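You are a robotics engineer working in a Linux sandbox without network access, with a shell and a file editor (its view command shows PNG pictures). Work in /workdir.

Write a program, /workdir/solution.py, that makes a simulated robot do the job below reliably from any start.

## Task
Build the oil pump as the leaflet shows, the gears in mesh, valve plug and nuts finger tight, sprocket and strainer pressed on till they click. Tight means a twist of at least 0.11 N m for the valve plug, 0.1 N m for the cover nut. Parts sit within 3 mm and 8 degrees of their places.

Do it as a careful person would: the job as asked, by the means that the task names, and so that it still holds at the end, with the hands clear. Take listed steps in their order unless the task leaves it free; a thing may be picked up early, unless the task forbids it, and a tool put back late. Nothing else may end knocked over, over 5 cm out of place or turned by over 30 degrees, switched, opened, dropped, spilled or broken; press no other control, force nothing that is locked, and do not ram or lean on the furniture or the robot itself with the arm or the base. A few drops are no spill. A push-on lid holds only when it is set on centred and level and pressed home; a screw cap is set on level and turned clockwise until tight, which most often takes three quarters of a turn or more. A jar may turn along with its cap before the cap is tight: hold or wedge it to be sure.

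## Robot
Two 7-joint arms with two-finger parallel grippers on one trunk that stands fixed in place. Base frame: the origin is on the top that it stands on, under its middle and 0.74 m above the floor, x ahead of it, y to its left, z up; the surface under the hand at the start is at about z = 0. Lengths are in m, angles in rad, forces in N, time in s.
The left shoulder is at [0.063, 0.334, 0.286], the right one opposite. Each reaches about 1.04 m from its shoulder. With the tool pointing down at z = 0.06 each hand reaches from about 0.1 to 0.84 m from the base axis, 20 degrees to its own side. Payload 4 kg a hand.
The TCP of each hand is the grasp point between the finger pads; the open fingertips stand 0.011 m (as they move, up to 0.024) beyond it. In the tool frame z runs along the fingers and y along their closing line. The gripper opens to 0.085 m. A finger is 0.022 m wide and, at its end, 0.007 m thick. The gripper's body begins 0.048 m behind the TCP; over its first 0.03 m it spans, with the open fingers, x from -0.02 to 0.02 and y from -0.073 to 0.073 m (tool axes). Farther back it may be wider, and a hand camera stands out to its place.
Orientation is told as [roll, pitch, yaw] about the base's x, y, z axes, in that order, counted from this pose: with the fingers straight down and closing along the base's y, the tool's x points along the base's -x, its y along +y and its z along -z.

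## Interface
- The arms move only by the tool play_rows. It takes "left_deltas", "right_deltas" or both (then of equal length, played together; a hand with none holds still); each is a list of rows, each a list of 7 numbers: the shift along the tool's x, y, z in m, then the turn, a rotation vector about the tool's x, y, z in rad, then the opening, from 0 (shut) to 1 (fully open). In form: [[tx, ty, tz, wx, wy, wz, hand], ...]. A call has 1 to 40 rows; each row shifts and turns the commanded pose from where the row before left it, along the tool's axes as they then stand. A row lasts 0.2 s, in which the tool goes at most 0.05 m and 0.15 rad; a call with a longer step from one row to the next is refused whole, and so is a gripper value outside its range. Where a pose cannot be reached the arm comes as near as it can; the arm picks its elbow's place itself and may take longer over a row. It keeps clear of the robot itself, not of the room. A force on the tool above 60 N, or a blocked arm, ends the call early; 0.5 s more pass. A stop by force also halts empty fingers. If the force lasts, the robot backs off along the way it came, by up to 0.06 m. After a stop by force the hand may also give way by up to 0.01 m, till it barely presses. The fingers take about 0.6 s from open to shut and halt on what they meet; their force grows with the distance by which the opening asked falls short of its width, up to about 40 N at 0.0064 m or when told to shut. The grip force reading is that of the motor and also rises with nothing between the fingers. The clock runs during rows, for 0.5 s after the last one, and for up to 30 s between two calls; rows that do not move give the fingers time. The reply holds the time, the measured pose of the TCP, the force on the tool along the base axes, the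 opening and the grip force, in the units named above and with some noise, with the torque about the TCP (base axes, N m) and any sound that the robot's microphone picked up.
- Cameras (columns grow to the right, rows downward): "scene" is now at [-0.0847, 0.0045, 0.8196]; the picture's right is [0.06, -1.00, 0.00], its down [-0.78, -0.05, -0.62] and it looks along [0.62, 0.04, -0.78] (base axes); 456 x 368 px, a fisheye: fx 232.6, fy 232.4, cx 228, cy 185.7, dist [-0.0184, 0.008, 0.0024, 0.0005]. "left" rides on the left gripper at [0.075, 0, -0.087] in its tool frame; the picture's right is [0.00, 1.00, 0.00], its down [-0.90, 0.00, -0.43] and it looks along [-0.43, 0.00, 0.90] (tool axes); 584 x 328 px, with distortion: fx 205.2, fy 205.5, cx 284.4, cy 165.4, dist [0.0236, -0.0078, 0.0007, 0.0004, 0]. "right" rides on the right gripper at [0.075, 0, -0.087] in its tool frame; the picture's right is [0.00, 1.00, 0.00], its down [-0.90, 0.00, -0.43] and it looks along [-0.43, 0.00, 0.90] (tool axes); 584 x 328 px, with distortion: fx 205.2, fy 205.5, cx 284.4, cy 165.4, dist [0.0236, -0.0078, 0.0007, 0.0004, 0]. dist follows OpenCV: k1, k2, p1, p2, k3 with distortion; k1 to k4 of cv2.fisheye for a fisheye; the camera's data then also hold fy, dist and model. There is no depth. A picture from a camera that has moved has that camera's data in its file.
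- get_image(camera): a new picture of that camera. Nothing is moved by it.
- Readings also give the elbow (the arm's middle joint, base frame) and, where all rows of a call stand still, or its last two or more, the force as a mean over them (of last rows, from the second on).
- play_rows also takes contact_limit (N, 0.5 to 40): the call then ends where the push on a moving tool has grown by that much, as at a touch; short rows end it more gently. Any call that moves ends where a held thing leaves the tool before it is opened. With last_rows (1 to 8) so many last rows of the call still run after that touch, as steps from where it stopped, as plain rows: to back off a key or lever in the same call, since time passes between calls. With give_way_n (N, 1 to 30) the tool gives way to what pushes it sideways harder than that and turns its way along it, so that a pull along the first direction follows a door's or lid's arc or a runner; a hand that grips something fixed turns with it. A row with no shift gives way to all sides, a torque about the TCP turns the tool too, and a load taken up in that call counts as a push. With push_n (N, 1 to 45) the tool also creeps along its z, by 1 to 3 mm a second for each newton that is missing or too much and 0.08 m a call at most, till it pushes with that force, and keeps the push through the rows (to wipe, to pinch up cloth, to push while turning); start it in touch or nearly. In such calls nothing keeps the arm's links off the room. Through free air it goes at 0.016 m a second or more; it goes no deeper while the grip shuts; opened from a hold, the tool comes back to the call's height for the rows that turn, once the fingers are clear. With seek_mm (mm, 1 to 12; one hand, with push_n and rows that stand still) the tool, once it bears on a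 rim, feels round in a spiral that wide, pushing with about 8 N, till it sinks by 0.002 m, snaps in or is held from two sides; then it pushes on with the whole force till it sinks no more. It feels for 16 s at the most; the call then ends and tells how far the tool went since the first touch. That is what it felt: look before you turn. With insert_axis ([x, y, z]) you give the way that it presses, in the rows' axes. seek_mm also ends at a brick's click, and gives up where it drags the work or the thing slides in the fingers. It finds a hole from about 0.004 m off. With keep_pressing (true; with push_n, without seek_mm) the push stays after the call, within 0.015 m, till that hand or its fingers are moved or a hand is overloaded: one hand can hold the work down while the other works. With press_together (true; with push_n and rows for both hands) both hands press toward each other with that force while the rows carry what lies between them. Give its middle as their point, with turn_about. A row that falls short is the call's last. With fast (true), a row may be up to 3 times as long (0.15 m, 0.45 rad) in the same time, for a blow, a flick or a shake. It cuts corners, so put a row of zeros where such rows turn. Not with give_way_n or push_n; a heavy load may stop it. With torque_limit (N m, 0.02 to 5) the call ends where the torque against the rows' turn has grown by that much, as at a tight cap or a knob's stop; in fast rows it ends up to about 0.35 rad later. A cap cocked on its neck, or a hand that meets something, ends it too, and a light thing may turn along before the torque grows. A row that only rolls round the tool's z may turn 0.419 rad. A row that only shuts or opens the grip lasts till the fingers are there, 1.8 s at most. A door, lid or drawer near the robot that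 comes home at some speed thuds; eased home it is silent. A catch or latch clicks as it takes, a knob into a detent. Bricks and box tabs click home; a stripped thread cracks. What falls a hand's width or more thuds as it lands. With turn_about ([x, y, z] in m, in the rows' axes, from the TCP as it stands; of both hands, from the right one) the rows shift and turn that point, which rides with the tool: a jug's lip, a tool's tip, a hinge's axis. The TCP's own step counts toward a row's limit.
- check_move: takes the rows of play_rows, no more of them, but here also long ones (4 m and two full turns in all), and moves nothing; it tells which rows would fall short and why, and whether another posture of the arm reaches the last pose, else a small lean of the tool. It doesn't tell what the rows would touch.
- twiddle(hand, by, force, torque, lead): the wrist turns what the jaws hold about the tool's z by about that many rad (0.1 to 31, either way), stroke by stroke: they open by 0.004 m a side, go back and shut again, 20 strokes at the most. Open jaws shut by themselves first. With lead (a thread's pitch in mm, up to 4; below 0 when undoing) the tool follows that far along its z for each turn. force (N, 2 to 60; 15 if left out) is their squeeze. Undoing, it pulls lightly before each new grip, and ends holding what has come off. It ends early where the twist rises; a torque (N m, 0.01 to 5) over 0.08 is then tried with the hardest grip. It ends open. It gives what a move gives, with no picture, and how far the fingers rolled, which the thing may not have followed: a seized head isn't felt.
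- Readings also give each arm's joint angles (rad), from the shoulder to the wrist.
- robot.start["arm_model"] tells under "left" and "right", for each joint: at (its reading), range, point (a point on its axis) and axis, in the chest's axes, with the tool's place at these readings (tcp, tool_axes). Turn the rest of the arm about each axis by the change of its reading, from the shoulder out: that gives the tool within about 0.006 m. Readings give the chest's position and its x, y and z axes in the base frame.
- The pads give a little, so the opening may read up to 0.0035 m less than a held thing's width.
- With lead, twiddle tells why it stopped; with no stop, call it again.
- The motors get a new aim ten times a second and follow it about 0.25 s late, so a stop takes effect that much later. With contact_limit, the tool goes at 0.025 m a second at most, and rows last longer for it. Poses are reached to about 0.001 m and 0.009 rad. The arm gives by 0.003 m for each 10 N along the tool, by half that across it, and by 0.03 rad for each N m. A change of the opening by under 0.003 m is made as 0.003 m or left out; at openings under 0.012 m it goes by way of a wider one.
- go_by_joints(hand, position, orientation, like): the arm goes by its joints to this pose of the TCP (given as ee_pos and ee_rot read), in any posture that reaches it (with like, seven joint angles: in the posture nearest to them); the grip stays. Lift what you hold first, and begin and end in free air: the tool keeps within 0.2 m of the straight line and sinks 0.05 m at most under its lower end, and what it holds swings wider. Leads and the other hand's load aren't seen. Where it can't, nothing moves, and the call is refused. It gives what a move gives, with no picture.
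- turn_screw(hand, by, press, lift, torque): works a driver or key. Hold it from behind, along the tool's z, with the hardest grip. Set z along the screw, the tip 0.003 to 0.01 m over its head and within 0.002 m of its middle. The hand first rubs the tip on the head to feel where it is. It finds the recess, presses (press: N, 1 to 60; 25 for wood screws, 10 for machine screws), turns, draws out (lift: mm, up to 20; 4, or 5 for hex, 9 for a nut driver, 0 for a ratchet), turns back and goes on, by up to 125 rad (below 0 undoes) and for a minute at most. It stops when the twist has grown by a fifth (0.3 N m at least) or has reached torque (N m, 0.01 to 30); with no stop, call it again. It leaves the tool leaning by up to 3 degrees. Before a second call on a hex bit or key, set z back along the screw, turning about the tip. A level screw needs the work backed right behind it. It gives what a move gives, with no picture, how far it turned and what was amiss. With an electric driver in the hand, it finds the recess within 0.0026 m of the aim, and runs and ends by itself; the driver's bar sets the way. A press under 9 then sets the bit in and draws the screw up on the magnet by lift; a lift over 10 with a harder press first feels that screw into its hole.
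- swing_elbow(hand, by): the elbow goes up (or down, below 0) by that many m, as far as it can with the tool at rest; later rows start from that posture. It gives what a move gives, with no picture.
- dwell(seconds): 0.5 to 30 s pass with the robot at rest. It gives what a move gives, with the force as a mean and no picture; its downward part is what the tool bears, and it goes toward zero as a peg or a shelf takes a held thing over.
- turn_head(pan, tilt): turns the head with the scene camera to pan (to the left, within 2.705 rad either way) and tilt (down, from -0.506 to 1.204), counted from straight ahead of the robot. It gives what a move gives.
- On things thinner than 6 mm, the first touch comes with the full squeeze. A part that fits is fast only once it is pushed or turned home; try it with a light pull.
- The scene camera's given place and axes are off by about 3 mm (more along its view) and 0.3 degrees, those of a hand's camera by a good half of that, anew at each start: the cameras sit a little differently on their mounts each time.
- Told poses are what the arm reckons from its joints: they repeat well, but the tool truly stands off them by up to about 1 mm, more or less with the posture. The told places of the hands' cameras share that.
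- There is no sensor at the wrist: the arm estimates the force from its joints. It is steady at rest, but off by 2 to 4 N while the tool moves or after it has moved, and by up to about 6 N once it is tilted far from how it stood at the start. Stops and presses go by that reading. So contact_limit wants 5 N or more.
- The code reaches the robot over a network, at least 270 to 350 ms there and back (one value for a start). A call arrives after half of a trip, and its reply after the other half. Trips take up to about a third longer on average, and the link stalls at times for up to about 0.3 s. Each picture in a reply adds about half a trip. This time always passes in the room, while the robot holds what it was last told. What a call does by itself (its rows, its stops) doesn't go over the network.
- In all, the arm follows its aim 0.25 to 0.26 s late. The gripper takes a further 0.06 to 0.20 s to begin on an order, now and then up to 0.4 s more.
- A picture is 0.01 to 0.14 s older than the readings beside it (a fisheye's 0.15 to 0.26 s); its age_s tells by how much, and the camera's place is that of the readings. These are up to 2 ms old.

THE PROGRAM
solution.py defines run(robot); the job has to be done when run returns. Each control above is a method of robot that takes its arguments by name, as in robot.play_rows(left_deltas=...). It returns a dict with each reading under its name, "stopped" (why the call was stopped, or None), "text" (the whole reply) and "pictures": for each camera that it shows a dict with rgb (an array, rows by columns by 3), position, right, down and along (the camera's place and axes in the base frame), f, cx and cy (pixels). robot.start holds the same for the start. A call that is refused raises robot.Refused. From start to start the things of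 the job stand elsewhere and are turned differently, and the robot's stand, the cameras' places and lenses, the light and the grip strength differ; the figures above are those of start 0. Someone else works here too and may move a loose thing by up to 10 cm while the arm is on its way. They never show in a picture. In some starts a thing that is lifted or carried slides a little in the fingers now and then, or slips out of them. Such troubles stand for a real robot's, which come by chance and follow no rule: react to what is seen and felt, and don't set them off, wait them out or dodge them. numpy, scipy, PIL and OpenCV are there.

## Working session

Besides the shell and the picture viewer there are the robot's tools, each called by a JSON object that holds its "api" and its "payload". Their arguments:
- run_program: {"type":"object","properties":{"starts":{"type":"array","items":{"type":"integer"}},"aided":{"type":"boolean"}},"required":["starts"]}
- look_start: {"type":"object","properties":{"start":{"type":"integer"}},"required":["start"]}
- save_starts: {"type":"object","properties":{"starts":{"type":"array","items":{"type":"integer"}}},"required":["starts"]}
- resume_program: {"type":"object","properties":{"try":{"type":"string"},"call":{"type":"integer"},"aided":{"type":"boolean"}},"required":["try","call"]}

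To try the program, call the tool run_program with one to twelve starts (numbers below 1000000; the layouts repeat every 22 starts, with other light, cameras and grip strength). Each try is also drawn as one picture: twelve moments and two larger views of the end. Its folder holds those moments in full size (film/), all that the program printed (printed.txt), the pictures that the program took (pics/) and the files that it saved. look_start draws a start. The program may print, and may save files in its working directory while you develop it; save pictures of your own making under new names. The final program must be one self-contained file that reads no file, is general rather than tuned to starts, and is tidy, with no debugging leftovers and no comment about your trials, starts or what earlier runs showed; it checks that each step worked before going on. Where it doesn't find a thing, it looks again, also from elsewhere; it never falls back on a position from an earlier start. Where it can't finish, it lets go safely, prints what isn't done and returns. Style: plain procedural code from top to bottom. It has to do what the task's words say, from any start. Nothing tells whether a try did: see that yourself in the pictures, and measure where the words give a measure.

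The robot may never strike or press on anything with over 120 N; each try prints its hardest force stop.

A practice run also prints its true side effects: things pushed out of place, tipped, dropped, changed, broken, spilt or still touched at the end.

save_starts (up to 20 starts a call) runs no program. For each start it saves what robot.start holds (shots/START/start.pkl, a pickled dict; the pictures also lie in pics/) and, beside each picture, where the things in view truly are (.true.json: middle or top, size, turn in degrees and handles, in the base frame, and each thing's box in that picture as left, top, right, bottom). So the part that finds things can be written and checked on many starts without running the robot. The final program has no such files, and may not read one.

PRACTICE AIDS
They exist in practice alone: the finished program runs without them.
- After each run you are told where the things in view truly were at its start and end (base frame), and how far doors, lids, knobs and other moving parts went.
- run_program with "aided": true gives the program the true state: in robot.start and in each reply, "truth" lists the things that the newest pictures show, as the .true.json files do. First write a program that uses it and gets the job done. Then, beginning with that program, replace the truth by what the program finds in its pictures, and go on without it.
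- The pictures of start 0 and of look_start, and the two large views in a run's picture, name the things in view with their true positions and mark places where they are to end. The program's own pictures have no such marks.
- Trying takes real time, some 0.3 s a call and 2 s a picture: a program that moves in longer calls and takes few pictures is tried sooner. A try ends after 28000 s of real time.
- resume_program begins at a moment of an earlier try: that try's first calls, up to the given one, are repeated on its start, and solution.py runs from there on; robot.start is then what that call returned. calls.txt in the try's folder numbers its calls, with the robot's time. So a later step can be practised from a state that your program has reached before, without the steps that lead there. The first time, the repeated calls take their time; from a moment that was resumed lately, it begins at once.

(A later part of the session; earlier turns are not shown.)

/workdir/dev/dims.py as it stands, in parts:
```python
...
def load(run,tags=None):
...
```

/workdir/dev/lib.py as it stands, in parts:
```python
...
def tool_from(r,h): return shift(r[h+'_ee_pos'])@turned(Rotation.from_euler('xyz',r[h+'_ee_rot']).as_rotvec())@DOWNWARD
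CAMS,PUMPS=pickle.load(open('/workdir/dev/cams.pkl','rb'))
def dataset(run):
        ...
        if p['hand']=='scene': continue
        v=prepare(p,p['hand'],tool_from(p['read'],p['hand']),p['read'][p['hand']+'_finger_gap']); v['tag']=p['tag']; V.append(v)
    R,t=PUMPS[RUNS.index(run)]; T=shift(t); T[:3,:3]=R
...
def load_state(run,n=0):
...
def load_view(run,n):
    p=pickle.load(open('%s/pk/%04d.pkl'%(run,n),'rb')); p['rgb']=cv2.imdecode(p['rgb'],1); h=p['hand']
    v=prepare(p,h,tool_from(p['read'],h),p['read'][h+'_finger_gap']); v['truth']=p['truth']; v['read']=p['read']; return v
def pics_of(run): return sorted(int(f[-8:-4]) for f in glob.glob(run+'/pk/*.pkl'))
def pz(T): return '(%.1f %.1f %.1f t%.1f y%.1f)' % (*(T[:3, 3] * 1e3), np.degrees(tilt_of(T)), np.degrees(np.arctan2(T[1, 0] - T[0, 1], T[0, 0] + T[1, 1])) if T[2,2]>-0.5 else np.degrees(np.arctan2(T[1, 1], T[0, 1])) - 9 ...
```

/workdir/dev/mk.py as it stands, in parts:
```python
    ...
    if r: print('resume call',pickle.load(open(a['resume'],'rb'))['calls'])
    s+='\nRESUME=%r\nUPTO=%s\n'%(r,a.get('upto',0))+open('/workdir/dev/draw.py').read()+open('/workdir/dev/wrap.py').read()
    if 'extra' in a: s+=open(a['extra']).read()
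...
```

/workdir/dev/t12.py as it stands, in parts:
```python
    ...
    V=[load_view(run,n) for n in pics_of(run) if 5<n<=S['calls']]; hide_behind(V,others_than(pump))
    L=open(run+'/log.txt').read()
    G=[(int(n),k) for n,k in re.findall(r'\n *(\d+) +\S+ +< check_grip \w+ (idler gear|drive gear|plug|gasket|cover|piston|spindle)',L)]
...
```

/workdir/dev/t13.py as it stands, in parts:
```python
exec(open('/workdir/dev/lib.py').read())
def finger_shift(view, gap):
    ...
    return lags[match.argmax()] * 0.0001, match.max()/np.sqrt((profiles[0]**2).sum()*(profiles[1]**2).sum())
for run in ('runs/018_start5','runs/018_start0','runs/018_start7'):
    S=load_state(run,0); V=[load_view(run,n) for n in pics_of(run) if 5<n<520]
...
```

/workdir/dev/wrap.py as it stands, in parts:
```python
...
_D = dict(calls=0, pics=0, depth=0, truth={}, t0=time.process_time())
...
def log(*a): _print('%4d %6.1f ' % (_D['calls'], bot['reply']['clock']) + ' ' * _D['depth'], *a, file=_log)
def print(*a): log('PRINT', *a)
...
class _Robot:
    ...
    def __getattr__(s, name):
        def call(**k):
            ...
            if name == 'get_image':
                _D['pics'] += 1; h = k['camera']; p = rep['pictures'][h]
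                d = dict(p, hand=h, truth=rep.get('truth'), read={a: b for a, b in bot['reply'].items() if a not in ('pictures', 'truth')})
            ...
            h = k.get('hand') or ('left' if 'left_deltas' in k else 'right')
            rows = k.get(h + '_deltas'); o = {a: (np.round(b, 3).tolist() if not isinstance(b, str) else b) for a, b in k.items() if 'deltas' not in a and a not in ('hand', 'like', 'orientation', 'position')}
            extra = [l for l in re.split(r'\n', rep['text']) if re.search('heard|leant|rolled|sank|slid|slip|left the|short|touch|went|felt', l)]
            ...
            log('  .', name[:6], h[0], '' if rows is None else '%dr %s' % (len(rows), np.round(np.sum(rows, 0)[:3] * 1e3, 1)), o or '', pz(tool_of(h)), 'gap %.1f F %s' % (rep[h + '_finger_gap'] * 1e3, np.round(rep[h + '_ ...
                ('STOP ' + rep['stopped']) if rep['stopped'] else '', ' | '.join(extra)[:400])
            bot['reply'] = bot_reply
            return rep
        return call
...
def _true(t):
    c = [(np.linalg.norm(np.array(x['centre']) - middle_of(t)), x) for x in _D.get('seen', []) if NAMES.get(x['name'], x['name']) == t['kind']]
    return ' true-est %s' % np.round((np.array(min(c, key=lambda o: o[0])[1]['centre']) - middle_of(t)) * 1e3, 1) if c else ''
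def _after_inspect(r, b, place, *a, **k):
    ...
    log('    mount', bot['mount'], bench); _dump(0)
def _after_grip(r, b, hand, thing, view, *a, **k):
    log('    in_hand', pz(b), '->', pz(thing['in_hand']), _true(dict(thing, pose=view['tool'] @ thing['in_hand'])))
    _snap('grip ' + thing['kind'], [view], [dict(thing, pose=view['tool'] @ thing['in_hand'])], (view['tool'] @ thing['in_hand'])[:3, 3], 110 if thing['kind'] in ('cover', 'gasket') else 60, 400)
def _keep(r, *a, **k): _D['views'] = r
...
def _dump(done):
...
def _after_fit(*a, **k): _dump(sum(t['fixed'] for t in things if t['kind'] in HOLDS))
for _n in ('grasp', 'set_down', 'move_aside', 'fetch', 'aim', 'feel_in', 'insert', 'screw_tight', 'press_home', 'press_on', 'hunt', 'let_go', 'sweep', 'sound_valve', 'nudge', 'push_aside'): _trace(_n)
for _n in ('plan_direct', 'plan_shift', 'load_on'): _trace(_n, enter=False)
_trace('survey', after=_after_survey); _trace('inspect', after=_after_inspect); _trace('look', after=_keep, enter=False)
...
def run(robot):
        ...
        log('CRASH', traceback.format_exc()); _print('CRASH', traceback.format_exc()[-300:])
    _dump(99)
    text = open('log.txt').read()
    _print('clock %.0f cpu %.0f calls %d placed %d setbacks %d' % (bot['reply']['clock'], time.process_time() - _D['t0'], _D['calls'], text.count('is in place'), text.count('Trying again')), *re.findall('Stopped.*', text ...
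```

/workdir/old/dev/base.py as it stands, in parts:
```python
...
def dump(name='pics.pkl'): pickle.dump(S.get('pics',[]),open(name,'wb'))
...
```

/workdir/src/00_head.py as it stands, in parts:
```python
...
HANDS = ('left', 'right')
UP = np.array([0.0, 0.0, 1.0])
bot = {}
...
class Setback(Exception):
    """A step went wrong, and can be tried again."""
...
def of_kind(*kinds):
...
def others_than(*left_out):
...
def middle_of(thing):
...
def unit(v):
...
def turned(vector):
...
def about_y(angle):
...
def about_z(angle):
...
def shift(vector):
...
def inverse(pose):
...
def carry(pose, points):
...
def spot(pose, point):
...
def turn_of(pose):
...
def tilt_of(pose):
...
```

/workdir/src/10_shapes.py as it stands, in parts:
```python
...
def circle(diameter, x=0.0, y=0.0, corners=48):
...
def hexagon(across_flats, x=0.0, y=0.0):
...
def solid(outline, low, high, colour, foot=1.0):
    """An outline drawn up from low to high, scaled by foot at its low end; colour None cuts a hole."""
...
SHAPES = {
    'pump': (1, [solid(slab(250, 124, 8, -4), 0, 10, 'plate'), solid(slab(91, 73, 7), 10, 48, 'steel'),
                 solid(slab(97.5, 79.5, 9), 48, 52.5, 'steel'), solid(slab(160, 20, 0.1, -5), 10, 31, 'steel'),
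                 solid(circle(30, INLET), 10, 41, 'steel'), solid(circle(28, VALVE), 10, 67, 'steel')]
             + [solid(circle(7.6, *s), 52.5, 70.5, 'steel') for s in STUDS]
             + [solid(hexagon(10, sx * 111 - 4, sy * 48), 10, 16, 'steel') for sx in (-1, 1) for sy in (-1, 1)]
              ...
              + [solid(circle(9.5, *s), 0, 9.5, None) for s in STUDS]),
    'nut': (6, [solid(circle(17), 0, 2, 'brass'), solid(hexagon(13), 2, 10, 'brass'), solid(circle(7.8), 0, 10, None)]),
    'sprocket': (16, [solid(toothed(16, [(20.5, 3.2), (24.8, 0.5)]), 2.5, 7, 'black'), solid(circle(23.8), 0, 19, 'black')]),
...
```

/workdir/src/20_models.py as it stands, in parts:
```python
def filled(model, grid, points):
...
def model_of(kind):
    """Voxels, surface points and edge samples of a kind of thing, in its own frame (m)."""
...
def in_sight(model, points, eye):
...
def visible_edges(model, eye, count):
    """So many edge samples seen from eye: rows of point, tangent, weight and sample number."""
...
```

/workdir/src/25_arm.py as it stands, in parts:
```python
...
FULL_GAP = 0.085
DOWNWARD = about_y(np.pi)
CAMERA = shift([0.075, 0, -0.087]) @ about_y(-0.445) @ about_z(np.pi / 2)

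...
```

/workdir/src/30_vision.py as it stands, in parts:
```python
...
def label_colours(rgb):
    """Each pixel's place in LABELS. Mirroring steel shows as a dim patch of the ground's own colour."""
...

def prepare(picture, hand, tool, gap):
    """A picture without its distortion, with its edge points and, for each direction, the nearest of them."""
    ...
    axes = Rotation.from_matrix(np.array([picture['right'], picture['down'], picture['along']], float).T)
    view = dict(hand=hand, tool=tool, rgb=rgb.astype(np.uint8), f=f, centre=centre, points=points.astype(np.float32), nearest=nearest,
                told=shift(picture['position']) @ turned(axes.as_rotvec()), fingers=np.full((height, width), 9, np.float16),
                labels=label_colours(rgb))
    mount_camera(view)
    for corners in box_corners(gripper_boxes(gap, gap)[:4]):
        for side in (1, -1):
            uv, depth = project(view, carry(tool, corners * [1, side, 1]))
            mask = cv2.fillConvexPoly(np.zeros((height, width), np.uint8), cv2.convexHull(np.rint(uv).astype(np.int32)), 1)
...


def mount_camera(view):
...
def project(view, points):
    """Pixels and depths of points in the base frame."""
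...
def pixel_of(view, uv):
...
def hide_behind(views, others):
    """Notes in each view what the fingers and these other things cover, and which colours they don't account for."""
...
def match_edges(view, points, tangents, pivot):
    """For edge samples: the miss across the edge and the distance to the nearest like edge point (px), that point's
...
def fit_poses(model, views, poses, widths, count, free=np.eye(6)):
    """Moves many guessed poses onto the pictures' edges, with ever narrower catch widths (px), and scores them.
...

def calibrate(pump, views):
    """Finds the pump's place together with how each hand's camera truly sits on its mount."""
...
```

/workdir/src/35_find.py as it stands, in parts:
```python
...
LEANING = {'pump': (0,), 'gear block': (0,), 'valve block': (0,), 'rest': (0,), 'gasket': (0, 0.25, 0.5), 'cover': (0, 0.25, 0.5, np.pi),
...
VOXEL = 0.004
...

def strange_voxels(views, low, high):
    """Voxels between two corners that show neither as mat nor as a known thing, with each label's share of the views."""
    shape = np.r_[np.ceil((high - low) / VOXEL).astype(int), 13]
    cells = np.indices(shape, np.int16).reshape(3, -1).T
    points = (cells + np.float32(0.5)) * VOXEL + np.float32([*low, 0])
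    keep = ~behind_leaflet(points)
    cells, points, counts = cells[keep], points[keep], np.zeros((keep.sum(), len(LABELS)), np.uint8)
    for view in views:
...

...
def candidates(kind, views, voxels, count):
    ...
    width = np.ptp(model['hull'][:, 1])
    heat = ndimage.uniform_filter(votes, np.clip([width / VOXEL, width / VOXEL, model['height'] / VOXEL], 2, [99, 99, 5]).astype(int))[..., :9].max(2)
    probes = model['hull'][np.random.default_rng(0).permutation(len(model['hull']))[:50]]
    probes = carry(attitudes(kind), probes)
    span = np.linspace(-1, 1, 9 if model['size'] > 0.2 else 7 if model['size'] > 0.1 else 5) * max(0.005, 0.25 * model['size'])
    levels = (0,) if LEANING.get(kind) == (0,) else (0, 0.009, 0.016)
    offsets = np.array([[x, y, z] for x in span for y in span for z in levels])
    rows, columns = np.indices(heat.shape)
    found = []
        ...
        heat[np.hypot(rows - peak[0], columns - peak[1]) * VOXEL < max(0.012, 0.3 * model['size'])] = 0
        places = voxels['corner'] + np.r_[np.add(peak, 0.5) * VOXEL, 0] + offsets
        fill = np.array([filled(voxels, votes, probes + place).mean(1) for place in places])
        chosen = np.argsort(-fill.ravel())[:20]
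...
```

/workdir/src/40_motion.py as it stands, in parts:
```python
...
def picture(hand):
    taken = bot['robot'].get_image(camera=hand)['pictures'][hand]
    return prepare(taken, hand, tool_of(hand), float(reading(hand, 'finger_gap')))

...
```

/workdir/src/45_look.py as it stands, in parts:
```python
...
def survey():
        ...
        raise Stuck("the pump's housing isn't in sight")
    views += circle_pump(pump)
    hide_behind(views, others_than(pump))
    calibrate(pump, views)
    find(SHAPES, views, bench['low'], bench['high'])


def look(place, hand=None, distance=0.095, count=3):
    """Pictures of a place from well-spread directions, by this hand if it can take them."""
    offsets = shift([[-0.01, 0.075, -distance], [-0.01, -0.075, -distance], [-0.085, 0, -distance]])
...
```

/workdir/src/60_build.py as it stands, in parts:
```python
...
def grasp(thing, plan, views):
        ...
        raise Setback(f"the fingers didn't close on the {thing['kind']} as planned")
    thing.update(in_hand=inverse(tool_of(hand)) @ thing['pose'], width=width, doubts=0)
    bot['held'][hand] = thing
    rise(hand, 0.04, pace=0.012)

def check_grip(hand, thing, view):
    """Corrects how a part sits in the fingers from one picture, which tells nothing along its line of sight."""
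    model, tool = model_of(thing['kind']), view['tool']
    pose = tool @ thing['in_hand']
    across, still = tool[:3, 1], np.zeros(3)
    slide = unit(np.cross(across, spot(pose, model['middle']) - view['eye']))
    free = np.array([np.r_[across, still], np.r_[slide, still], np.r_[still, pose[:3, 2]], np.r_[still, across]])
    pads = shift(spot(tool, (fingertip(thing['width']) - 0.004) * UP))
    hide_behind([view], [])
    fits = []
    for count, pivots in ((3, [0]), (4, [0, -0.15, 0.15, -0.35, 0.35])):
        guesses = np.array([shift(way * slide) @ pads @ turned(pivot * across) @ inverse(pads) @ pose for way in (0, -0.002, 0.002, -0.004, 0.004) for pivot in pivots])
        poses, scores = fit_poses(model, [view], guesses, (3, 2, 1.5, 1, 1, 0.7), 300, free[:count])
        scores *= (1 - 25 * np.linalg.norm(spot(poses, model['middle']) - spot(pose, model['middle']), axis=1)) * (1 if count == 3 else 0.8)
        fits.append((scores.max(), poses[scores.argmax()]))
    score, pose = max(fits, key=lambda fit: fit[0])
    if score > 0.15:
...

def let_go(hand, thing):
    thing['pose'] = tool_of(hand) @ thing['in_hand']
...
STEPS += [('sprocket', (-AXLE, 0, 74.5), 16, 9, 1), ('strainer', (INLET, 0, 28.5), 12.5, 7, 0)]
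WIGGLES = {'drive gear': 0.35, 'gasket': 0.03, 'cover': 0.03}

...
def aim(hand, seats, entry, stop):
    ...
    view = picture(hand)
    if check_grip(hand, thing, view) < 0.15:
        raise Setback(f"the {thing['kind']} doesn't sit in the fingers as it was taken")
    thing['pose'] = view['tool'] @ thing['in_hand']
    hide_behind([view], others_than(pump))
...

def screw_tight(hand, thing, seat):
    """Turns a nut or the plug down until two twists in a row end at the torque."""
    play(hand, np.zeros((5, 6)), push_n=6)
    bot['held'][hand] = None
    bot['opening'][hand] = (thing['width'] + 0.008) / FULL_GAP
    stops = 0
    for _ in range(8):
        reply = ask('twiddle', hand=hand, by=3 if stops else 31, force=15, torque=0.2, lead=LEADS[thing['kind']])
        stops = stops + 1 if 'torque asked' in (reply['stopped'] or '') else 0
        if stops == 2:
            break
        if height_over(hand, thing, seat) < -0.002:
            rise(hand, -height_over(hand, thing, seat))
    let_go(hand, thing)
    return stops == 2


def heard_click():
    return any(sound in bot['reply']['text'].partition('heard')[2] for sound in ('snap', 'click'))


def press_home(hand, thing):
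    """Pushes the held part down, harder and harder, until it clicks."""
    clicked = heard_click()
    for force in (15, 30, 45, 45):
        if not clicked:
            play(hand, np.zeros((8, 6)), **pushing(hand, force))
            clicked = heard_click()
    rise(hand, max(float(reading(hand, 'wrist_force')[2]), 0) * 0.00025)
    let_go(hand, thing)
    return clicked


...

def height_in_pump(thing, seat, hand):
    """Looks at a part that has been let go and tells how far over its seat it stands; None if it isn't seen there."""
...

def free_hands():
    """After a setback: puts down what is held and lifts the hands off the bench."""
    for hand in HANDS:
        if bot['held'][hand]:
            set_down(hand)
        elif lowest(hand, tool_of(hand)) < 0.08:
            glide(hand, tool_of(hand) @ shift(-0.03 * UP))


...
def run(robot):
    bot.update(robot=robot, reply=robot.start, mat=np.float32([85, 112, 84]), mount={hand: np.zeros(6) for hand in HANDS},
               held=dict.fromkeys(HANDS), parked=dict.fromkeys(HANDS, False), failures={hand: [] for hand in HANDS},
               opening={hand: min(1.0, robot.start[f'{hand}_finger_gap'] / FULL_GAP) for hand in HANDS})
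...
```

```bash
cd /workdir; cat > dev/t14.py <<'EOF'
exec(open('/workdir/dev/lib.py').read())
for s in (0,5,7,1,2,3,4):
    S=pickle.load(open('shots/%d/start.pkl'%s,'rb')); o=[]
    for h in HANDS:
        p=S['pictures'][h]; o+=[(spot(inverse(tool_from(S,h)),p['position'])*1e3).round(2)]
    print(s,*o)
print({k:v for k,v in S.items() if k.startswith('left_e')},{k:v for k,v in p.items() if k!='rgb'})
run='runs/018_start5'; load_state(run,0)
import re
L=open(run+'/log.txt').read().split('\n')
for n in pics_of(run)[1:34]:
    v=load_view(run,n); T=v['told']@inverse(CAMERA); prev=[l for l in L if l.strip().startswith('%d '%(n-1)) and ' . ' in l][0]
    print(n,v['hand'][0],re.sub(' +',' ',prev)[12:52],'drift tool',((inverse(v['tool'])@T)[:3,3]*1e3).round(1),'base',((T-v['tool'])[:3,3]*1e3).round(1))
EOF
python3 dev/t14.py
```

```text
0 [ 75.4  -1.4 -88.6] [ 74.47  -0.25 -87.05]
5 [ 75.8   0.5 -88.5] [ 75.7   -0.47 -86.9 ]
7 [ 73.8  -0.2 -88.7] [ 74.7   0.7 -86.9]
1 [ 75.32  -1.2  -88.65] [ 74.53  -0.65 -86.95]
2 [ 76.42  -0.4  -88.75] [ 74.9  -1.  -86.9]
3 [ 74.2    0.95 -88.9 ] [ 75.3    0.92 -87.1 ]
4 [ 74.38   0.65 -88.85] [ 75.4   0.8 -87.1]
{'left_ee_pos': [0.458, -0.0453, 0.3745], 'left_ee_rot': [0.0, 0.002, 0.002], 'left_elbow': [0.233, 0.1681, 0.6339]} {'position': array([ 0.3497, -0.4814,  0.4185]), 'right': array([-0.0002,  1.    ,  0.0009]), 'down': array([ 0.9026, -0.0002,  0.4307]), 'along': array([ 0.4307,  0.0009, -0.9026]), 'f': 205.2, 'cx': 284.4, 'cy': 165.4, 'fy': 205.5, 'dist': array([ 0.0236, -0.0078,  0.0007,  0.0004,  0.    ]), 'model': 'radial', 'age_s': 0.018}
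7 l _by_ l (299.4 292.3 184.6 t179.9 y-269.9 drift tool [-1.   0.5 -1.8] base [-0.5  1.   1.8]
9 l ay_r l 4r [95.8 -0.5 -0.3] (300.2 196.2  drift tool [-1.1  0.9 -1.8] base [-0.9  1.1  1.8]
11 l lay_r l 4r [95.7 0.3 0.1] (299.8 100.6 1 drift tool [-1.   1.  -1.7] base [-1.   1.   1.7]
13 l lay_r l 4r [96.1 -0.1 0.4] (299.2 4.3 18 drift tool [-0.9  0.9 -1.1] base [-0.9  0.9  1.1]
15 l lay_r l 4r [95.8 -1. -0.8] (299.7 -91.0  drift tool [-1.2  0.6 -1.6] base [-0.6  1.2  1.6]
17 l lay_r l 4r [96.5 -0.5 0.1] (300.0 -187.6 drift tool [-1.6  0.8 -1.9] base [-0.8  1.6  1.9]
20 r o_by_ r (299.8 -607.7 185.2 t179.7 y-90. drift tool [-0.3 -0.4  0.1] base [-0.4 -0.3 -0.1]
22 r lay_r r 4r [96.2 0. 0.3] (299.9 -510.8 1 drift tool [-0.9 -1.   0. ] base [-1.  -0.9 -0. ]
24 r lay_r r 4r [95.3 0.3 -1. ] (298.8 -415.8 drift tool [-0.7  0.2 -0.1] base [ 0.2 -0.7  0.1]
26 r lay_r r 4r [96.3 1.3 0.7] (300.5 -319.2  drift tool [-0.6 -0.8 -0.3] base [-0.8 -0.6  0.3]
28 r o_by_ r (300.1 -223.4 185.1 t179.9 y-90. drift tool [-0.3 -0.6 -0.1] base [-0.6 -0.3  0.1]
30 r lay_r r 4r [95.9 -0.1 0.1] (299.8 -126.8 drift tool [-1.  -0.6  0. ] base [-0.6 -1.  -0. ]
32 r o_by_ r (286.3 -161.1 144.5 t179.7 y-223 drift tool [-0.1  0.7 -0.2] base [-0.5 -0.4  0.2]
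34 r o_by_ r (286.4 -161.4 145.0 t179.8 y-143 drift tool [-0.9 -0.2  0.1] base [-0.8 -0.4 -0.1]
36 r o_by_ r (286.1 -161.5 144.6 t179.9 y-63. drift tool [ 0.3 -0.9 -0.1] base [-0.9 -0.1  0.1]
39 l o_by_ l (285.9 -161.1 144.0 t179.8 y34.6 drift tool [ 0.2  0.9 -2.1] base [-0.7  0.6  2.1]
41 l go_by_ l (286.9 -161.8 144.5 t179.9 y-24 drift tool [-1.2  0.4 -1.8] base [-0.8  0.9  1.8]
43 l go_by_ l (286.1 -161.4 144.7 t179.8 y-16 drift tool [-0.2 -1.  -1.9] base [-0.5  1.   1.9]
46 r go_by_ r (169.4 -67.8 116.5 t179.9 y-30. drift tool [ 0.6 -0.5 -0.4] base [-0.8 -0.2  0.4]
48 r go_by_ r (165.6 4.0 116.7 t179.7 y-60.0) drift tool [-0.2 -1.2 -0.2] base [-0.9 -0.8  0.2]
51 r play_r r 1r [3. 0.3 6. ] (164.8 -72.1 11 drift tool [-0.3 -0.1  0.2] base [-0.4 -0.1 -0.1]
56 r play_r r 2r [11.9 -0.1 27.9] {'contact_l drift tool [-0.3  0.8  0. ] base [-0.2 -0.8  0.1]
66 r play_r r 3r [24.1 -0.9 55.7] {'contact_l drift tool [-0.9 -0.5  0.2] base [-1.  -0.3  0.2]
77 r play_r r 2r [0. 0. 0.] (240.4 -117.4 134 drift tool [-0.7 -0.3 -0.2] base [-0.8 -0.1  0.2]
79 r play_r r 7r [ 0. 150.2 -0.6] (315.9 -248 drift tool [-0.7 -0.4 -0. ] base [-0.8 -0.   0. ]
81 r go_by_ r (365.0 -191.1 131.0 t151.4 y-12 drift tool [-0.5 -0.2  0.7] base [-0.6 -0.6 -0.3]
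83 r play_r r 12r [ 265.2 -106.3 -43.9] (337. drift tool [ 0.2 -0.5 -0.4] base [-0.5  0.2  0.4]
85 r play_r r 5r [ 75.3 -74.3 -0.6] (263.3 17 drift tool [ 0.1 -0.6  0.1] base [-0.6  0.1 -0.1]
87 r play_r r 6r [ -0.1 149.6 0.4] (413.0 176 drift tool [-0.3 -0.9 -0.3] base [-0.9 -0.3  0.3]
93 l play_r l 2r [-0.5 0.3 41.3] {'contact_li drift tool [-1.  -0.5 -1.8] base [-0.9  0.8  1.8]
103 l  play_r l 2r [-0.4 0.2 28. ] {'contact_l drift tool [-0.9  0.9 -1.1] base [-1.   0.8  1.1]
112 l  play_r l 2r [0. 0. 0.] (286.1 -92.2 127 drift tool [-1.   0.6 -1.8] base [-0.6  1.   1.8]
114 l  play_r l 5r [ 75.3 -74.9 0.6] (361.9 -1 drift tool [-0.7  1.1 -2. ] base [-1.1  0.7  2. ]
```

```bash
cd /workdir; python3 - <<'EOF'
import re
s=open('src/30_vision.py').read()
s=s.replace('''def prepare(picture, hand, tool, gap):''','''def prepare(picture, hand, gap):''')
s=s.replace('''    view = dict(hand=hand, tool=tool, rgb=rgb.astype(np.uint8), f=f, centre=centre, points=points.astype(np.float32), nearest=nearest,
                told=shift(picture['position']) @ turned(axes.as_rotvec()), fingers=np.full((height, width), 9, np.float16),
                labels=label_colours(rgb))
''','''    told = shift(picture['position'] - bot['bias'][hand]) @ turned(axes.as_rotvec())
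    view = dict(hand=hand, told=told, tool=told @ inverse(CAMERA), rgb=rgb.astype(np.uint8), f=f, centre=centre, labels=label_colours(rgb),
                points=points.astype(np.float32), nearest=nearest, fingers=np.full((height, width), 9, np.float16))
''')
s=s.replace("project(view, carry(tool, corners * [1, side, 1]))","project(view, carry(view['tool'], corners * [1, side, 1]))")
s=s[:s.index('def calibrate')]+'''def calibrate(hand, pose, views):
    """Finds how a hand's camera truly sits on its mount, together with the pump's pose, which it gives."""
    samples = [visible_edges(model_of('pump'), spot(inverse(pose), view['eye']), 1200) for view in views]
    firmness = np.r_[np.repeat([1 / 0.0015 ** 2, 2 / 0.003 ** 2], 3), 1e4, 1e4, 1 / 0.0007 ** 2, 10]
    for width in (4, 3, 3, 2, 2, 1.5, 1.5, 1, 1, 1, 0.7, 0.7):
        normal, pull = np.diag(firmness), -firmness * np.r_[bot['mount'][hand], 0, 0, pose[2, 3], 0]
        for view, rows in zip(views, samples):
            mount_camera(view)
            points = carry(pose, rows[:, :3])
            miss, distance, strength, seen, slope = match_edges(view, points, rows[:, 3:6] @ pose[:3, :3].T, pose[:3, 3])
            trust = 0.3 * rows[:, 6] * seen * strength / (1 + (distance / width) ** 2) ** 2
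            slope = np.c_[-slope[:, :3] @ view['axes'], -np.cross(points - view['eye'], slope[:, :3]) @ view['axes'], slope[:, [0, 1, 2, 5]]]
            normal += (slope * trust[:, None]).T @ slope
            pull += slope.T @ (trust * miss)
        move = np.linalg.solve(normal, pull)
        bot['mount'][hand] = bot['mount'][hand] + move[:6]
        pose = shift(move[6:9]) @ pose @ about_z(move[9])
    return pose
'''
open('src/30_vision.py','w').write(s)
s=open('src/25_arm.py').read().replace('about_y(-0.445)','about_y(-0.4452)'); open('src/25_arm.py','w').write(s)
s=open('src/40_motion.py').read().replace("prepare(taken, hand, tool_of(hand), float","prepare(taken, hand, float"); open('src/40_motion.py','w').write(s)
s=open('dev/lib.py').read().replace("prepare(p,h,tool_from(p['read'],h),p['read']","prepare(p,h,p['read']").replace("prepare(p,p['hand'],tool_from(p['read'],p['hand']),","prepare(p,p['hand'],").replace("CAMS,PUMPS=","bot['bias']={h:np.zeros(3) for h in HANDS}\nCAMS,PUMPS=")
open('dev/lib.py','w').write(s)
EOF
sed -n '2,13p' dev/t13.py > dev/fs.py; cat > dev/t14.py <<'EOF'
exec(open('/workdir/dev/lib.py').read()); exec(open('/workdir/dev/fs.py').read())
for s in (5,0,7):
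    run='runs/018_start%d'%s; S=load_state(run,0); pump=of_kind('pump')[0]; S0=pickle.load(open('shots/%d/start.pkl'%s,'rb'))
    bot['bias']={h:S0['pictures'][h]['position']-spot(tool_from(S0,h),CAMERA[:3,3]) for h in HANDS}
    bot['mount']={h:np.zeros(6) for h in HANDS}
    V=[load_view(run,n) for n in pics_of(run) if 5<n<=S['calls']]; hide_behind(V,others_than(pump))
    for h in HANDS:
        vs=[v for v in V if v['hand']==h]; d=np.array([(v['tool']-tool_from(v['read'],h))[:3,3] for v in vs])*1e3
        vs=vs[-3:]+views_on(vs[:-3],pump['pose'][:3,3],2)
        P=calibrate(h,pump['pose'],vs); [mount_camera(v) for v in vs]
        print(s,h,'bias',(bot['bias'][h]*1e3).round(1),'resid',d.mean(0).round(2),d.std(0).round(2),pz(P),(bot['mount'][h]*1e3).round(1),'finger',[round(finger_shift(v,0.085)[0]*1e3,1) for v in vs])
EOF
python3 dev/t14.py
```

```text
Traceback (most recent call last):
  File "/workdir/dev/t14.py", line 1, in <module>
    exec(open('/workdir/dev/lib.py').read()); exec(open('/workdir/dev/fs.py').read())
                                              ~~~~^^^^^^^^^^^^^^^^^^^^^^^^^^^^^^^^^^^
  File "<string>", line 12
    for run in ('runs/018_start5','runs/018_start0','runs/018_start7'):
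                                                                       ^
IndentationError: expected an indented block after 'for' statement on line 12
```

```bash
cd /workdir; sed -n '2,12p' dev/t13.py > dev/fs.py; python3 dev/t14.py
```

```text
5 left bias [-0.8  0.5  1.5] resid [0.06 0.53 0.22] [0.17 0.23 0.27] (287.0 -161.3 -0.2 t0.0 y-90.0) [ 0.2  1.2 -0.3 -0.5  1.   1.4] finger [np.float64(0.5), np.float64(0.4), np.float64(0.4), np.float64(0.5), np.float64(0.5)]
5 right bias [-0.7 -0.5 -0.1] resid [ 0.09 -0.04  0.15] [0.34 0.28 0.14] (287.3 -162.2 -0.4 t0.0 y-89.9) [ 0.6  1.9 -1.  -1.6  2.5  2.5] finger [np.float64(0.3), np.float64(0.3), np.float64(0.3), np.float64(0.3), np.float64(0.3)]
0 left bias [-0.4 -1.4  1.6] resid [ 0.4  -0.04  0.17] [0.16 0.43 0.33] (287.5 -162.2 -0.1 t0.0 y-90.0) [ 1.3  2.5  0.6 -1.6  1.5  0.4] finger [np.float64(0.4), np.float64(0.4), np.float64(0.3), np.float64(0.4), np.float64(0.4)]
0 right bias [ 0.5 -0.2  0.1] resid [ 0.32 -0.31 -0.02] [0.23 0.35 0.12] (287.4 -163.0 -0.4 t0.0 y-90.1) [ 0.4 -0.8 -2.5  0.8 -0.   1.2] finger [np.float64(-0.1), np.float64(-0.1), np.float64(-0.1), np.float64(-0.1), np.float64(-0.1)]
7 left bias [ 1.2 -0.2  1.7] resid [ 0.2  -0.16 -0.03] [0.15 0.31 0.21] (236.6 -112.5 -0.5 t0.0 y-90.0) [-0.1 -1.3 -3.4 -2.3  0.4 -1.8] finger [np.float64(0.4), np.float64(0.4), np.float64(0.4), np.float64(0.4), np.float64(0.4)]
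7 right bias [ 0.3  0.7 -0.1] resid [-0.13  0.17  0.25] [0.14 0.18 0.16] (236.8 -112.2 -0.3 t0.0 y-90.0) [ 0.9  1.6 -1.1 -1.9  2.6  1.6] finger [np.float64(0.0), np.float64(0.0), np.float64(0.0), np.float64(0.0), np.float64(0.0)]
```

```bash
cd /workdir; python3 - <<'EOF'
def sub(f,a,b):
    s=open(f).read(); assert a in s,(f,a); open(f,'w').write(s.replace(a,b))
def cut(f,a,b,new):
    s=open(f).read(); i=s.index(a); j=s.index(b,i) if b else len(s); open(f,'w').write(s[:i]+new+s[j:])
sub('src/10_shapes.py',"solid(circle(17), 0, 2, 'brass'), solid(hexagon(13), 2, 10, 'brass'), solid(circle(7.8), 0, 10, None)","solid(circle(16.6), 0, 2.5, 'brass'), solid(hexagon(12.9), 2.5, 10, 'brass'), solid(circle(8.5), 0, 10, None)")
sub('src/30_vision.py',"picture['position'] - bot['bias'][hand]","picture['position'] - np.mean(bot['bias'][hand], 0)")
sub('dev/lib.py',"bot['bias']={h:np.zeros(3) for h in HANDS}","bot['bias']={h:[np.zeros(3)] for h in HANDS}")
sub('src/40_motion.py',"""    taken = bot['robot'].get_image(camera=hand)['pictures'][hand]
""","""    \"\"\"A view from a hand's camera, in the frame of the tool's readings, from which the camera's told place stands off a little.\"\"\"
    taken = bot['robot'].get_image(camera=hand)['pictures'][hand]
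    bot['bias'][hand].append(taken['position'] - (tool_of(hand) @ CAMERA)[:3, 3])
""")
sub('src/45_look.py',"""    views += circle_pump(pump)
    hide_behind(views, others_than(pump))
    calibrate(pump, views)
""","""    views += circle_pump(pump)
    hide_behind(views, others_than(pump))
    near = views_on(views, pump['pose'][:3, 3], 12)
    poses = [calibrate(hand, pump['pose'], [view for view in near if view['hand'] == hand]) for hand in HANDS]
    for view in views:
        mount_camera(view)
    pump['pose'] = fit_poses(model_of('pump'), near, shift([0, 0, -poses[0][2, 3] - 0.0003]) @ poses[0][None], (2, 1.5, 1, 1), 1200, FLAT)[0][0]
""")
cut('src/45_look.py',"    poses = [calibrate","    find(SHAPES, views, bench","""    for hand in HANDS:
        calibrate(hand, pump['pose'], [view for view in near if view['hand'] == hand])
    for view in views:
        mount_camera(view)
    pump['pose'] = fit_poses(model_of('pump'), near, pump['pose'][None], (2, 1.5, 1, 1), 1200, FLAT)[0][0]
""")
sub('src/30_vision.py',"together with the pump's pose, which it gives.","from views of the pump, which stands about at pose.")
sub('src/30_vision.py',"about_z(move[9])\n    return pose\n","about_z(move[9])\n")
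# things on top of the pump
sub('src/35_find.py',"    shape = np.r_[np.ceil((high - low) / VOXEL).astype(int), 13]","    shape = np.r_[np.ceil((high - low) / VOXEL).astype(int), 22]")
sub('src/35_find.py',"    keep = ~behind_leaflet(points)\n","    keep = ~behind_leaflet(points) & ((cells[:, 2] < 13) | over_housing(points))\n")
sub('src/35_find.py',"def strange_voxels","""def over_housing(points):
    pose = of_kind('pump')[0]['pose']
    return np.zeros(len(points), bool) if pose is None else (np.abs(carry(inverse(pose), points)[:, :2]) < [0.055, 0.045]).all(1)


def strange_voxels""")
cut('src/35_find.py',"    heat = ndimage.uniform","    probes =","""    heat = ndimage.uniform_filter(votes, np.clip([width / VOXEL, width / VOXEL, model['height'] / VOXEL], 2, [99, 99, 5]).astype(int)).max(2)
""")
cut('src/35_find.py',"    levels = (0,)","    rows, columns","")
sub('src/35_find.py',"""        places = voxels['corner'] + np.r_[np.add(peak, 0.5) * VOXEL, 0] + offsets
""","""        place = voxels['corner'] + np.r_[np.add(peak, 0.5) * VOXEL, 0]
        levels = (0,) if LEANING.get(kind) == (0,) else (0, 0.009, 0.016) + (0.0285, 0.053, 0.063) * int(over_housing(place[None])[0])
        places = place + np.array([[x, y, z] for x in span for y in span for z in levels])
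""")
sub('src/35_find.py',"filled(voxels, votes, probes + place).mean(1) for place in places","filled(voxels, votes, probes + foot).mean(1) for foot in places")
# building
sub('src/60_build.py',"""    thing.update(in_hand=inverse(tool_of(hand)) @ thing['pose'], width=width, doubts=0)
""","""    miss = inverse(tool_of(hand)) @ tool
    thing.update(in_hand=shift(miss[:3, 3] * [1, 0, 1]) @ about_y(turn_of(miss)[1]) @ inverse(plan['grip']), width=width, doubts=0)
""")
cut('src/60_build.py',"def check_grip","def let_go",'''def check_grip(hand, thing, view):
    """Corrects how a part sits in the fingers from one picture, which tells nothing along its line of sight."""
    model, tool = model_of(thing['kind']), view['tool']
    pose = tool @ thing['in_hand']
    across, still = tool[:3, 1], np.zeros(3)
    slide = unit(np.cross(across, spot(pose, model['middle']) - view['eye']))
    free = [np.r_[across, still], np.r_[slide, still]] + [np.r_[still, pose[:3, 2]]] * (model['fold'] in (1, 2, 9))
    hide_behind([view], [])
    poses, scores = fit_poses(model, [view], pose[None], (3, 2, 1.5, 1, 1, 0.7), 300, free)
    change = inverse(pose) @ poses[0]
    share = np.interp(scores[0], (0.2, 0.5), (0, 0.8))
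    thing['in_hand'] = thing['in_hand'] @ shift(share * change[:3, 3]) @ turned(share * turn_of(change))
    return scores[0]


''')
sub('src/60_build.py',"""    if check_grip(hand, thing, view) < 0.15:
        raise Setback(f"the {thing['kind']} doesn't sit in the fingers as it was taken")
""","""    check_grip(hand, thing, view)
""")
cut('src/60_build.py',"def screw_tight","def heard_click",'''def screw_tight(hand, thing, seat):
    """Turns a nut or the plug down until two twists in a row end at the torque; tells whether they did."""
    lead, height, stops = LEADS[thing['kind']], height_over(hand, thing, seat), 0
    bot['held'][hand] = None
    for _ in range(7):
        reply = ask('twiddle', hand=hand, by=3 if stops else 31, force=15, torque=0.2, lead=lead)
        bot['opening'][hand] = min(float(reading(hand, 'finger_gap')) / FULL_GAP, 1)
        stops = stops + 1 if 'torque asked' in (reply['stopped'] or '') else 0
        if stops == 2 or reading(hand, 'finger_gap') < thing['width']:
            break
        height = max(height - lead / 1000 * reply['fingers rolled'] / (2 * np.pi), 0)
        if abs(height_over(hand, thing, seat) - height) > 0.0015:
            rise(hand, height - height_over(hand, thing, seat), contact_limit=6)
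    let_go(hand, thing)
    return stops == 2


def screw_on(thing, seat):
    """Takes hold again of a nut or the plug that sits on its thread, and tightens it."""
    style = grip_styles(thing['kind'], (0,))[0]
    tools = thing['pose'] @ style['grips']
    room = release_room(tools, style['width'], points_of(others_than(thing), seat[:3, 3], 0.2, 0.025)).clip(0.0006)
    hand = min(HANDS, key=lambda name: price(name, tools, room).min() + 0.5 * bot['parked'][name])
    k = price(hand, tools, room).argmin()
    set_gap(hand, style['width'] + 0.01)
    travel(hand, shift(0.015 * UP) @ tools[k])
    glide(hand, tools[k], contact_limit=6)
    thing.update(in_hand=inverse(style['grips'][k]), width=style['width'])
    return screw_tight(hand, thing, seat)


''')
cut('src/60_build.py',"def height_in_pump","def free_hands",'''def shows_in_valve(thing, views):
    """Whether the colour of the piston or the spring shows down in the valve's bore."""
    model, pump = model_of(thing['kind']), of_kind('pump')[0]
    points = carry(thing['pose'], model['skin'][model['skin'][:, 2] > model['height'] - 0.006])
    shares = []
    for view in views:
        clear = in_sight(model_of('pump'), carry(inverse(pump['pose']), points), spot(inverse(pump['pose']), view['eye']))
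        row, column, _ = pixel_of(view, project(view, points[clear])[0])
        shares.append((colours_of(thing['kind'])[view['labels'][row, column]] > 0).sum() / (clear.sum() + 20))
    return max(shares, default=0)


def height_in_pump(thing, seat, hand):
    """Looks at a part that has been let go and tells how far over its seat it stands; None if it isn't seen there."""
    model = model_of(thing['kind'])
    thing['pose'] = seat
    views = look(spot(seat, model['height'] * UP), hand, distance=0.075)
    if thing['kind'] in ('piston', 'spring'):
        return 0 if shows_in_valve(thing, views) > -1 else None
    hide_behind(views, others_than(thing))
    spins = np.arange(0, 2 * np.pi / model['fold'], 0.15) if 2 < model['fold'] < 48 else np.zeros(1)
    guesses = (shift(np.outer([0, 0.003, 0.006, 0.01, 0.015, 0.021, 0.028], UP))[:, None] @ seat @ about_z(spins)).reshape(-1, 4, 4)
    poses, scores = fit_poses(model, views, guesses, (2, 1.5, 1, 1), 300, np.eye(6)[[0, 1, 2, 5]])
    offsets = (poses - seat)[:, :3, 3]
    scores *= (np.linalg.norm(offsets[:, :2], axis=1) < 0.003) * (offsets[:, 2] > -0.004)
    thing.update(pose=poses[scores.argmax()], score=scores.max())
    seen = scores.max() * min(1, 0.3 + colour_share(thing['kind'], thing['pose'], views)) > 0.17
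    return offsets[scores.argmax(), 2] if seen else None


def fit_part(kind, place, entry, enough, stop):
    """One try at one of the leaflet's steps."""
    seats = seats_for(kind, place)
    hand = fetch(kind, shift(stop * UP) @ of_kind('pump')[0]['pose'] @ seats)
    thing = bot['held'][hand]
    seat = insert(hand, seats, entry, enough, stop)
    if kind in LEADS:
        play(hand, np.zeros((5, 6)), push_n=6)
        fast = screw_tight(hand, thing, seat)
    elif kind in CLICKING:
        fast = press_home(hand, thing)
    else:
        let_go(hand, thing)
        fast = True
    for tries_left in (3, 2, 1, 0):
        height = height_in_pump(thing, seat, hand)
        if height is None:
            thing.update(pose=None, last=seat[:3, 3] * [1, 1, 0])
            inspect(seat[:3, 3])
            raise Setback(f"the {kind} didn't stay in its place")
        if fast and height < 0.0025:
            thing['fixed'] = True
            return
        if tries_left and kind in LEADS:
            fast = screw_on(thing, seat)
        elif tries_left:
            clicked = press_on(spot(thing['pose'], model_of(kind)['height'] * UP), 56 if kind in CLICKING else 8)
            fast = fast or clicked
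    raise Setback(f"the {kind} isn't home")


''')
sub('src/60_build.py',"""WIGGLES =""","""CLICKING = ('sprocket', 'strainer')
WIGGLES =""")
sub('src/60_build.py',"failures={hand: [] for hand in HANDS},","failures={hand: [] for hand in HANDS}, bias={hand: [] for hand in HANDS},")
# wrapper
sub('dev/wrap.py',"            bot['reply'] = bot_reply\n","""            _D.setdefault('track', []).append((name, h, {a: b for a, b in k.items()}, tool_of(h), rep['stopped']))
            bot['reply'] = bot_reply
""")
sub('dev/wrap.py',"    _dump(99)\n","    _dump(99); pickle.dump((_D.get('track'), _D.get('grips')), open('track.pkl', 'wb'))\n")
sub('dev/wrap.py',"def _after_grip(r, b, hand, thing, view, *a, **k):\n","def _after_grip(r, b, hand, thing, view, *a, **k):\n    _D.setdefault('grips', []).append((_D['calls'], hand, dict(thing, in_hand=b)))\n")
sub('dev/wrap.py',"""    return ' true-est %s' % np.round((np.array(min(c, key=lambda o: o[0])[1]['centre']) - middle_of(t)) * 1e3, 1) if c else ''""",
"""    x = min(c, key=lambda o: o[0])[1] if c else None
    return ' true-est %s tilt %s/%.0f' % (np.round((np.array(x['centre']) - middle_of(t)) * 1e3, 1), x.get('tilt', 0), np.degrees(tilt_of(t['pose']))) if c else ''""")
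sub('dev/wrap.py',"'sound_valve', 'nudge', 'push_aside')","'screw_on')")
sub('dev/wrap.py',"('plan_direct', 'plan_shift', 'load_on')","('plan_direct', 'plan_shift', 'load_on', 'shows_in_valve')")
sub('dev/wrap.py',"('STOP ' + rep['stopped'])","('STOP ' + re.sub(r'stopped in row|\\(\\w+ hand\\)|; the commanded pose.*|on the tool changed by as much as was asked', '', rep['stopped']))")
EOF
cat > dev/sum.py <<'EOF'
# short summary of runs
import sys,re,glob
for d in sorted(sum([glob.glob('/workdir/runs/%s*'%(a if '_' in a else a+'_')) if '_' not in a else ['/workdir/runs/'+a] for a in sys.argv[1:]],[])):
    out=[];cur=[]
    for l in open(d+'/log.txt'):
        m=re.match(r' *(\d+) +(\S+) +(.*)',l)
        if not m: out.append(l.rstrip()); continue
        n,t,s=m.groups()
        if s.startswith('> feel_in'): cur.append('feel')
        if s.startswith('> set_down'): cur.append('down')
        if s.startswith(('> hunt','> press_on','> screw_on')): cur.append(s.split()[1]+'@'+n)
        if 'leant' in s or 'REFUSED' in s or 'CRASH' in s: cur.append('!!%s %s'%(n,s[-150:]))
        if 'heard' in s: cur.append(re.search(r'heard: *(\w+)',s)[1])
        if s.startswith('in_hand'):
            m=re.search(r'true-est \[(.*)\] tilt (\S+)/(\S+)',s)
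            if m and (max(abs(float(x)) for x in m[1].split())>2.2 or abs(float(m[2])-float(m[3]))>4): cur.append('SLID@%s[%s]t%s/%s'%(n,re.sub(' +',' ',m[1]),m[2],m[3]))
        if s.startswith('< height_in'): h=s.split()[3]; cur.append('h%.1f'%(float(h)*1e3) if h!='None' else 'hNone')
        if s.startswith('< shows_in'): cur.append('v'+s.split()[-2][:4])
        if s.startswith('PRINT Trying'): cur.append('{%s@%s}'%(s[20:-1],n))
        if s.startswith('PRINT The'): out.append('%s:%s'%(s.split()[2][:4],','.join(cur))); cur=[]
        elif s.startswith('PRINT St'): out.append(','.join(cur)+' '+s[6:70]); cur=[]
    print(d.split('/')[-1],t+'s',' | '.join(out+cur))
EOF
python3 dev/mk.py
```

```text
(no output)
```

{"api": "run_program", "payload": {"starts": [5,1,3,4], "aided": true}}

```text
start 5: the program ran to its end; ended at 2379 s after 839 calls; force stops 0; side effects: none; picture: runs/019_start5/film.png
truly, at the start (base frame, m): idler gear middle [0.338, 0.186, 0.012], turned -84.0 degrees; drive gear middle [0.414, -0.119, 0.037], turned 151.0 degrees; relief piston middle [0.484, -0.401, 0.012], turned 55.0 degrees; red gasket middle [0.428, 0.073, 0.017], turned -120.0 degrees; pump cover middle [0.444, -0.267, 0.011], turned 112.0 degrees; cover nut middle [0.285, -0.322, 0.005], turned 84.0 degrees; cover nut middle [0.533, -0.343, 0.005], turned 131.0 degrees; cover nut middle [0.277, -0.396, 0.017], turned -49.0 degrees; cover nut middle [0.362, -0.277, 0.005], turned -173.0 degrees; drive sprocket middle [0.317, -0.531, 0.013], turned -59.0 degrees; pickup strainer middle [0.136, -0.076, 0.016], turned 83.0 degrees; cover rest middle [0.379, -0.377, 0.008], turned -90.0 degrees; leaflet middle [0.63, -0.081, 0.133], turned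 -90.0 degrees; valve block middle [0.263, -0.464, 0.012], turned -94.0 degrees; gasket rest middle [0.428, 0.073, 0.008], turned -120.0 degrees; gear block middle [0.257, 0.103, 0.008], turned -90.0 degrees
truly, at the end (base frame, m): red gasket middle [0.287, -0.162, 0.053], turned -89.0 degrees; pump cover middle [0.287, -0.163, 0.064], turned -90.0 degrees; cover nut middle [0.258, -0.124, 0.068], turned 33.0 degrees; drive sprocket middle [0.287, -0.147, 0.084], turned -7.0 degrees; pickup strainer middle [0.287, -0.07, 0.057], turned 49.0 degrees
clock 2379 cpu 91 calls 839 placed 14 setbacks 6

start 1: the program ran to its end; ended at 525 s after 278 calls; force stops 0; side effects: pump piston is still touched; picture: runs/019_start1/film.png
truly, at the start (base frame, m): idler spindle middle [0.332, 0.274, 0.023], turned 4.0 degrees; drive gear middle [0.405, 0.302, 0.037], turned 11.0 degrees; relief spring middle [0.267, -0.058, 0.012], turned -153.0 degrees; red gasket middle [0.309, 0.414, 0.017], turned -74.0 degrees; pump cover middle [0.34, 0.186, 0.016], turned 97.0 degrees; valve plug middle [0.438, 0.0, 0.011], turned -95.0 degrees; cover nut middle [0.41, 0.117, 0.005], turned 162.0 degrees; cover nut middle [0.271, -0.12, 0.005], turned -16.0 degrees; drive sprocket middle [0.106, 0.033, 0.01], turned 35.0 degrees; pickup strainer middle [0.445, 0.504, 0.016], turned -128.0 degrees; cover rest middle [0.329, -0.027, 0.008], turned -90.0 degrees; leaflet middle [0.573, 0.153, 0.133], turned -93.0 degrees; valve block middle [0.195, -0.083, 0.012], turned -90.0 degrees; gasket rest middle [0.309, 0.414, 0.008], turned -74.0 degrees; gear block middle [0.207, 0.453, 0.008], turned -90.0 degrees
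truly, at the end (base frame, m): idler gear middle [0.236, 0.173, 0.04], turned 160.0 degrees; drive gear middle [0.237, 0.203, 0.054], turned -19.0 degrees; relief piston middle [0.432, -0.116, 0.289], turned -128.0 degrees; red gasket middle [0.309, 0.414, 0.017], turned -74.0 degrees; pump cover middle [0.34, 0.186, 0.016], turned 97.0 degrees; valve plug middle [0.438, 0.0, 0.011], turned -95.0 degrees; drive sprocket middle [0.106, 0.033, 0.01], turned 35.0 degrees; pickup strainer middle [0.445, 0.504, 0.016], turned -128.0 degrees; cover rest middle [0.329, -0.027, 0.008], turned -90.0 degrees; leaflet middle [0.573, 0.153, 0.133], turned -93.0 degrees; valve block middle [0.195, -0.083, 0.012], turned -90.0 degrees
clock 524 cpu 52 calls 278 placed 3 setbacks 13 Stopped: it went wrong too often. Not done: piston, spring, plug, gasket, cover, nut, nut, nut, nut, sprocket, strainer.

start 3: the program ran to its end; ended at 1867 s after 605 calls; force stops 0; side effects: none; picture: runs/019_start3/film.png
truly, at the start (base frame, m): idler gear middle [0.15, 0.107, 0.012], turned 107.0 degrees; drive gear middle [0.181, 0.016, 0.037], turned 117.0 degrees; red gasket middle [0.394, 0.078, 0.017], turned -83.0 degrees; pump cover middle [0.401, -0.214, 0.011], turned -4.0 degrees; valve plug middle [0.414, -0.061, 0.011], turned 50.0 degrees; cover nut middle [0.353, -0.377, 0.01], turned -140.0 degrees; cover nut middle [0.422, -0.567, 0.005], turned 150.0 degrees; cover nut middle [0.409, -0.299, 0.005], turned 163.0 degrees; cover nut middle [0.373, -0.287, 0.005], turned 173.0 degrees; drive sprocket middle [0.383, -0.498, 0.01], turned 162.0 degrees; pickup strainer middle [0.475, 0.208, 0.016], turned -96.0 degrees; leaflet middle [0.61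, -0.081, 0.133], turned -86.0 degrees; gasket rest middle [0.394, 0.078, 0.008], turned -83.0 degrees; cover rest middle [0.374, -0.389, 0.008], turned -99.0 degrees; valve block middle [0.262, -0.427, 0.012], turned -90.0 degrees; gear block middle [0.257, 0.103, 0.008], turned -90.0 degrees
truly, at the end (base frame, m): red gasket middle [0.287, -0.162, 0.053], turned -90.0 degrees; pump cover middle [0.287, -0.162, 0.064], turned -90.0 degrees; valve plug middle [0.287, -0.244, 0.069], turned -1.0 degrees; cover nut middle [0.258, -0.2, 0.068], turned 111.0 degrees; cover nut middle [0.316, -0.2, 0.068], turned 7.0 degrees; cover nut middle [0.258, -0.124, 0.068], turned 71.0 degrees; drive sprocket middle [0.287, -0.146, 0.084], turned -112.0 degrees; pickup strainer middle [0.287, -0.07, 0.057], turned -45.0 degrees
clock 1867 cpu 73 calls 605 placed 14 setbacks 0

start 4: the program ran to its end; ended at 2013 s after 696 calls; force stops 0; side effects: none; picture: runs/019_start4/film.png
truly, at the start (base frame, m): idler gear middle [0.435, 0.133, 0.012], turned -106.0 degrees; drive gear middle [0.346, 0.253, 0.037], turned 64.0 degrees; relief piston middle [0.393, -0.2, 0.012], turned -30.0 degrees; red gasket middle [0.366, 0.034, 0.017], turned -95.0 degrees; pump cover middle [0.376, -0.39, 0.027], turned -85.0 degrees; cover nut middle [0.255, -0.04, 0.015], turned -40.0 degrees; cover nut middle [0.344, -0.472, 0.005], turned 30.0 degrees; cover nut middle [0.493, -0.362, 0.005], turned 147.0 degrees; cover nut middle [0.435, -0.262, 0.005], turned -61.0 degrees; drive sprocket middle [0.26, -0.469, 0.022], turned -113.0 degrees; pickup strainer middle [0.453, -0.167, 0.016], turned 151.0 degrees; cover rest middle [0.376, -0.39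, 0.008], turned -85.0 degrees; leaflet middle [0.63, -0.141, 0.133], turned -90.0 degrees; valve block middle [0.252, -0.459, 0.012], turned -91.0 degrees; gasket rest middle [0.366, 0.034, 0.008], turned -95.0 degrees; gear block middle [0.257, 0.103, 0.008], turned -90.0 degrees
truly, at the end (base frame, m): pump cover middle [0.288, -0.162, 0.064], turned -90.0 degrees; cover nut middle [0.258, -0.124, 0.068], turned 174.0 degrees; drive sprocket middle [0.287, -0.146, 0.084], turned 100.0 degrees; pickup strainer middle [0.287, -0.07, 0.057], turned 68.0 degrees
clock 2013 cpu 80 calls 696 placed 14 setbacks 4
```

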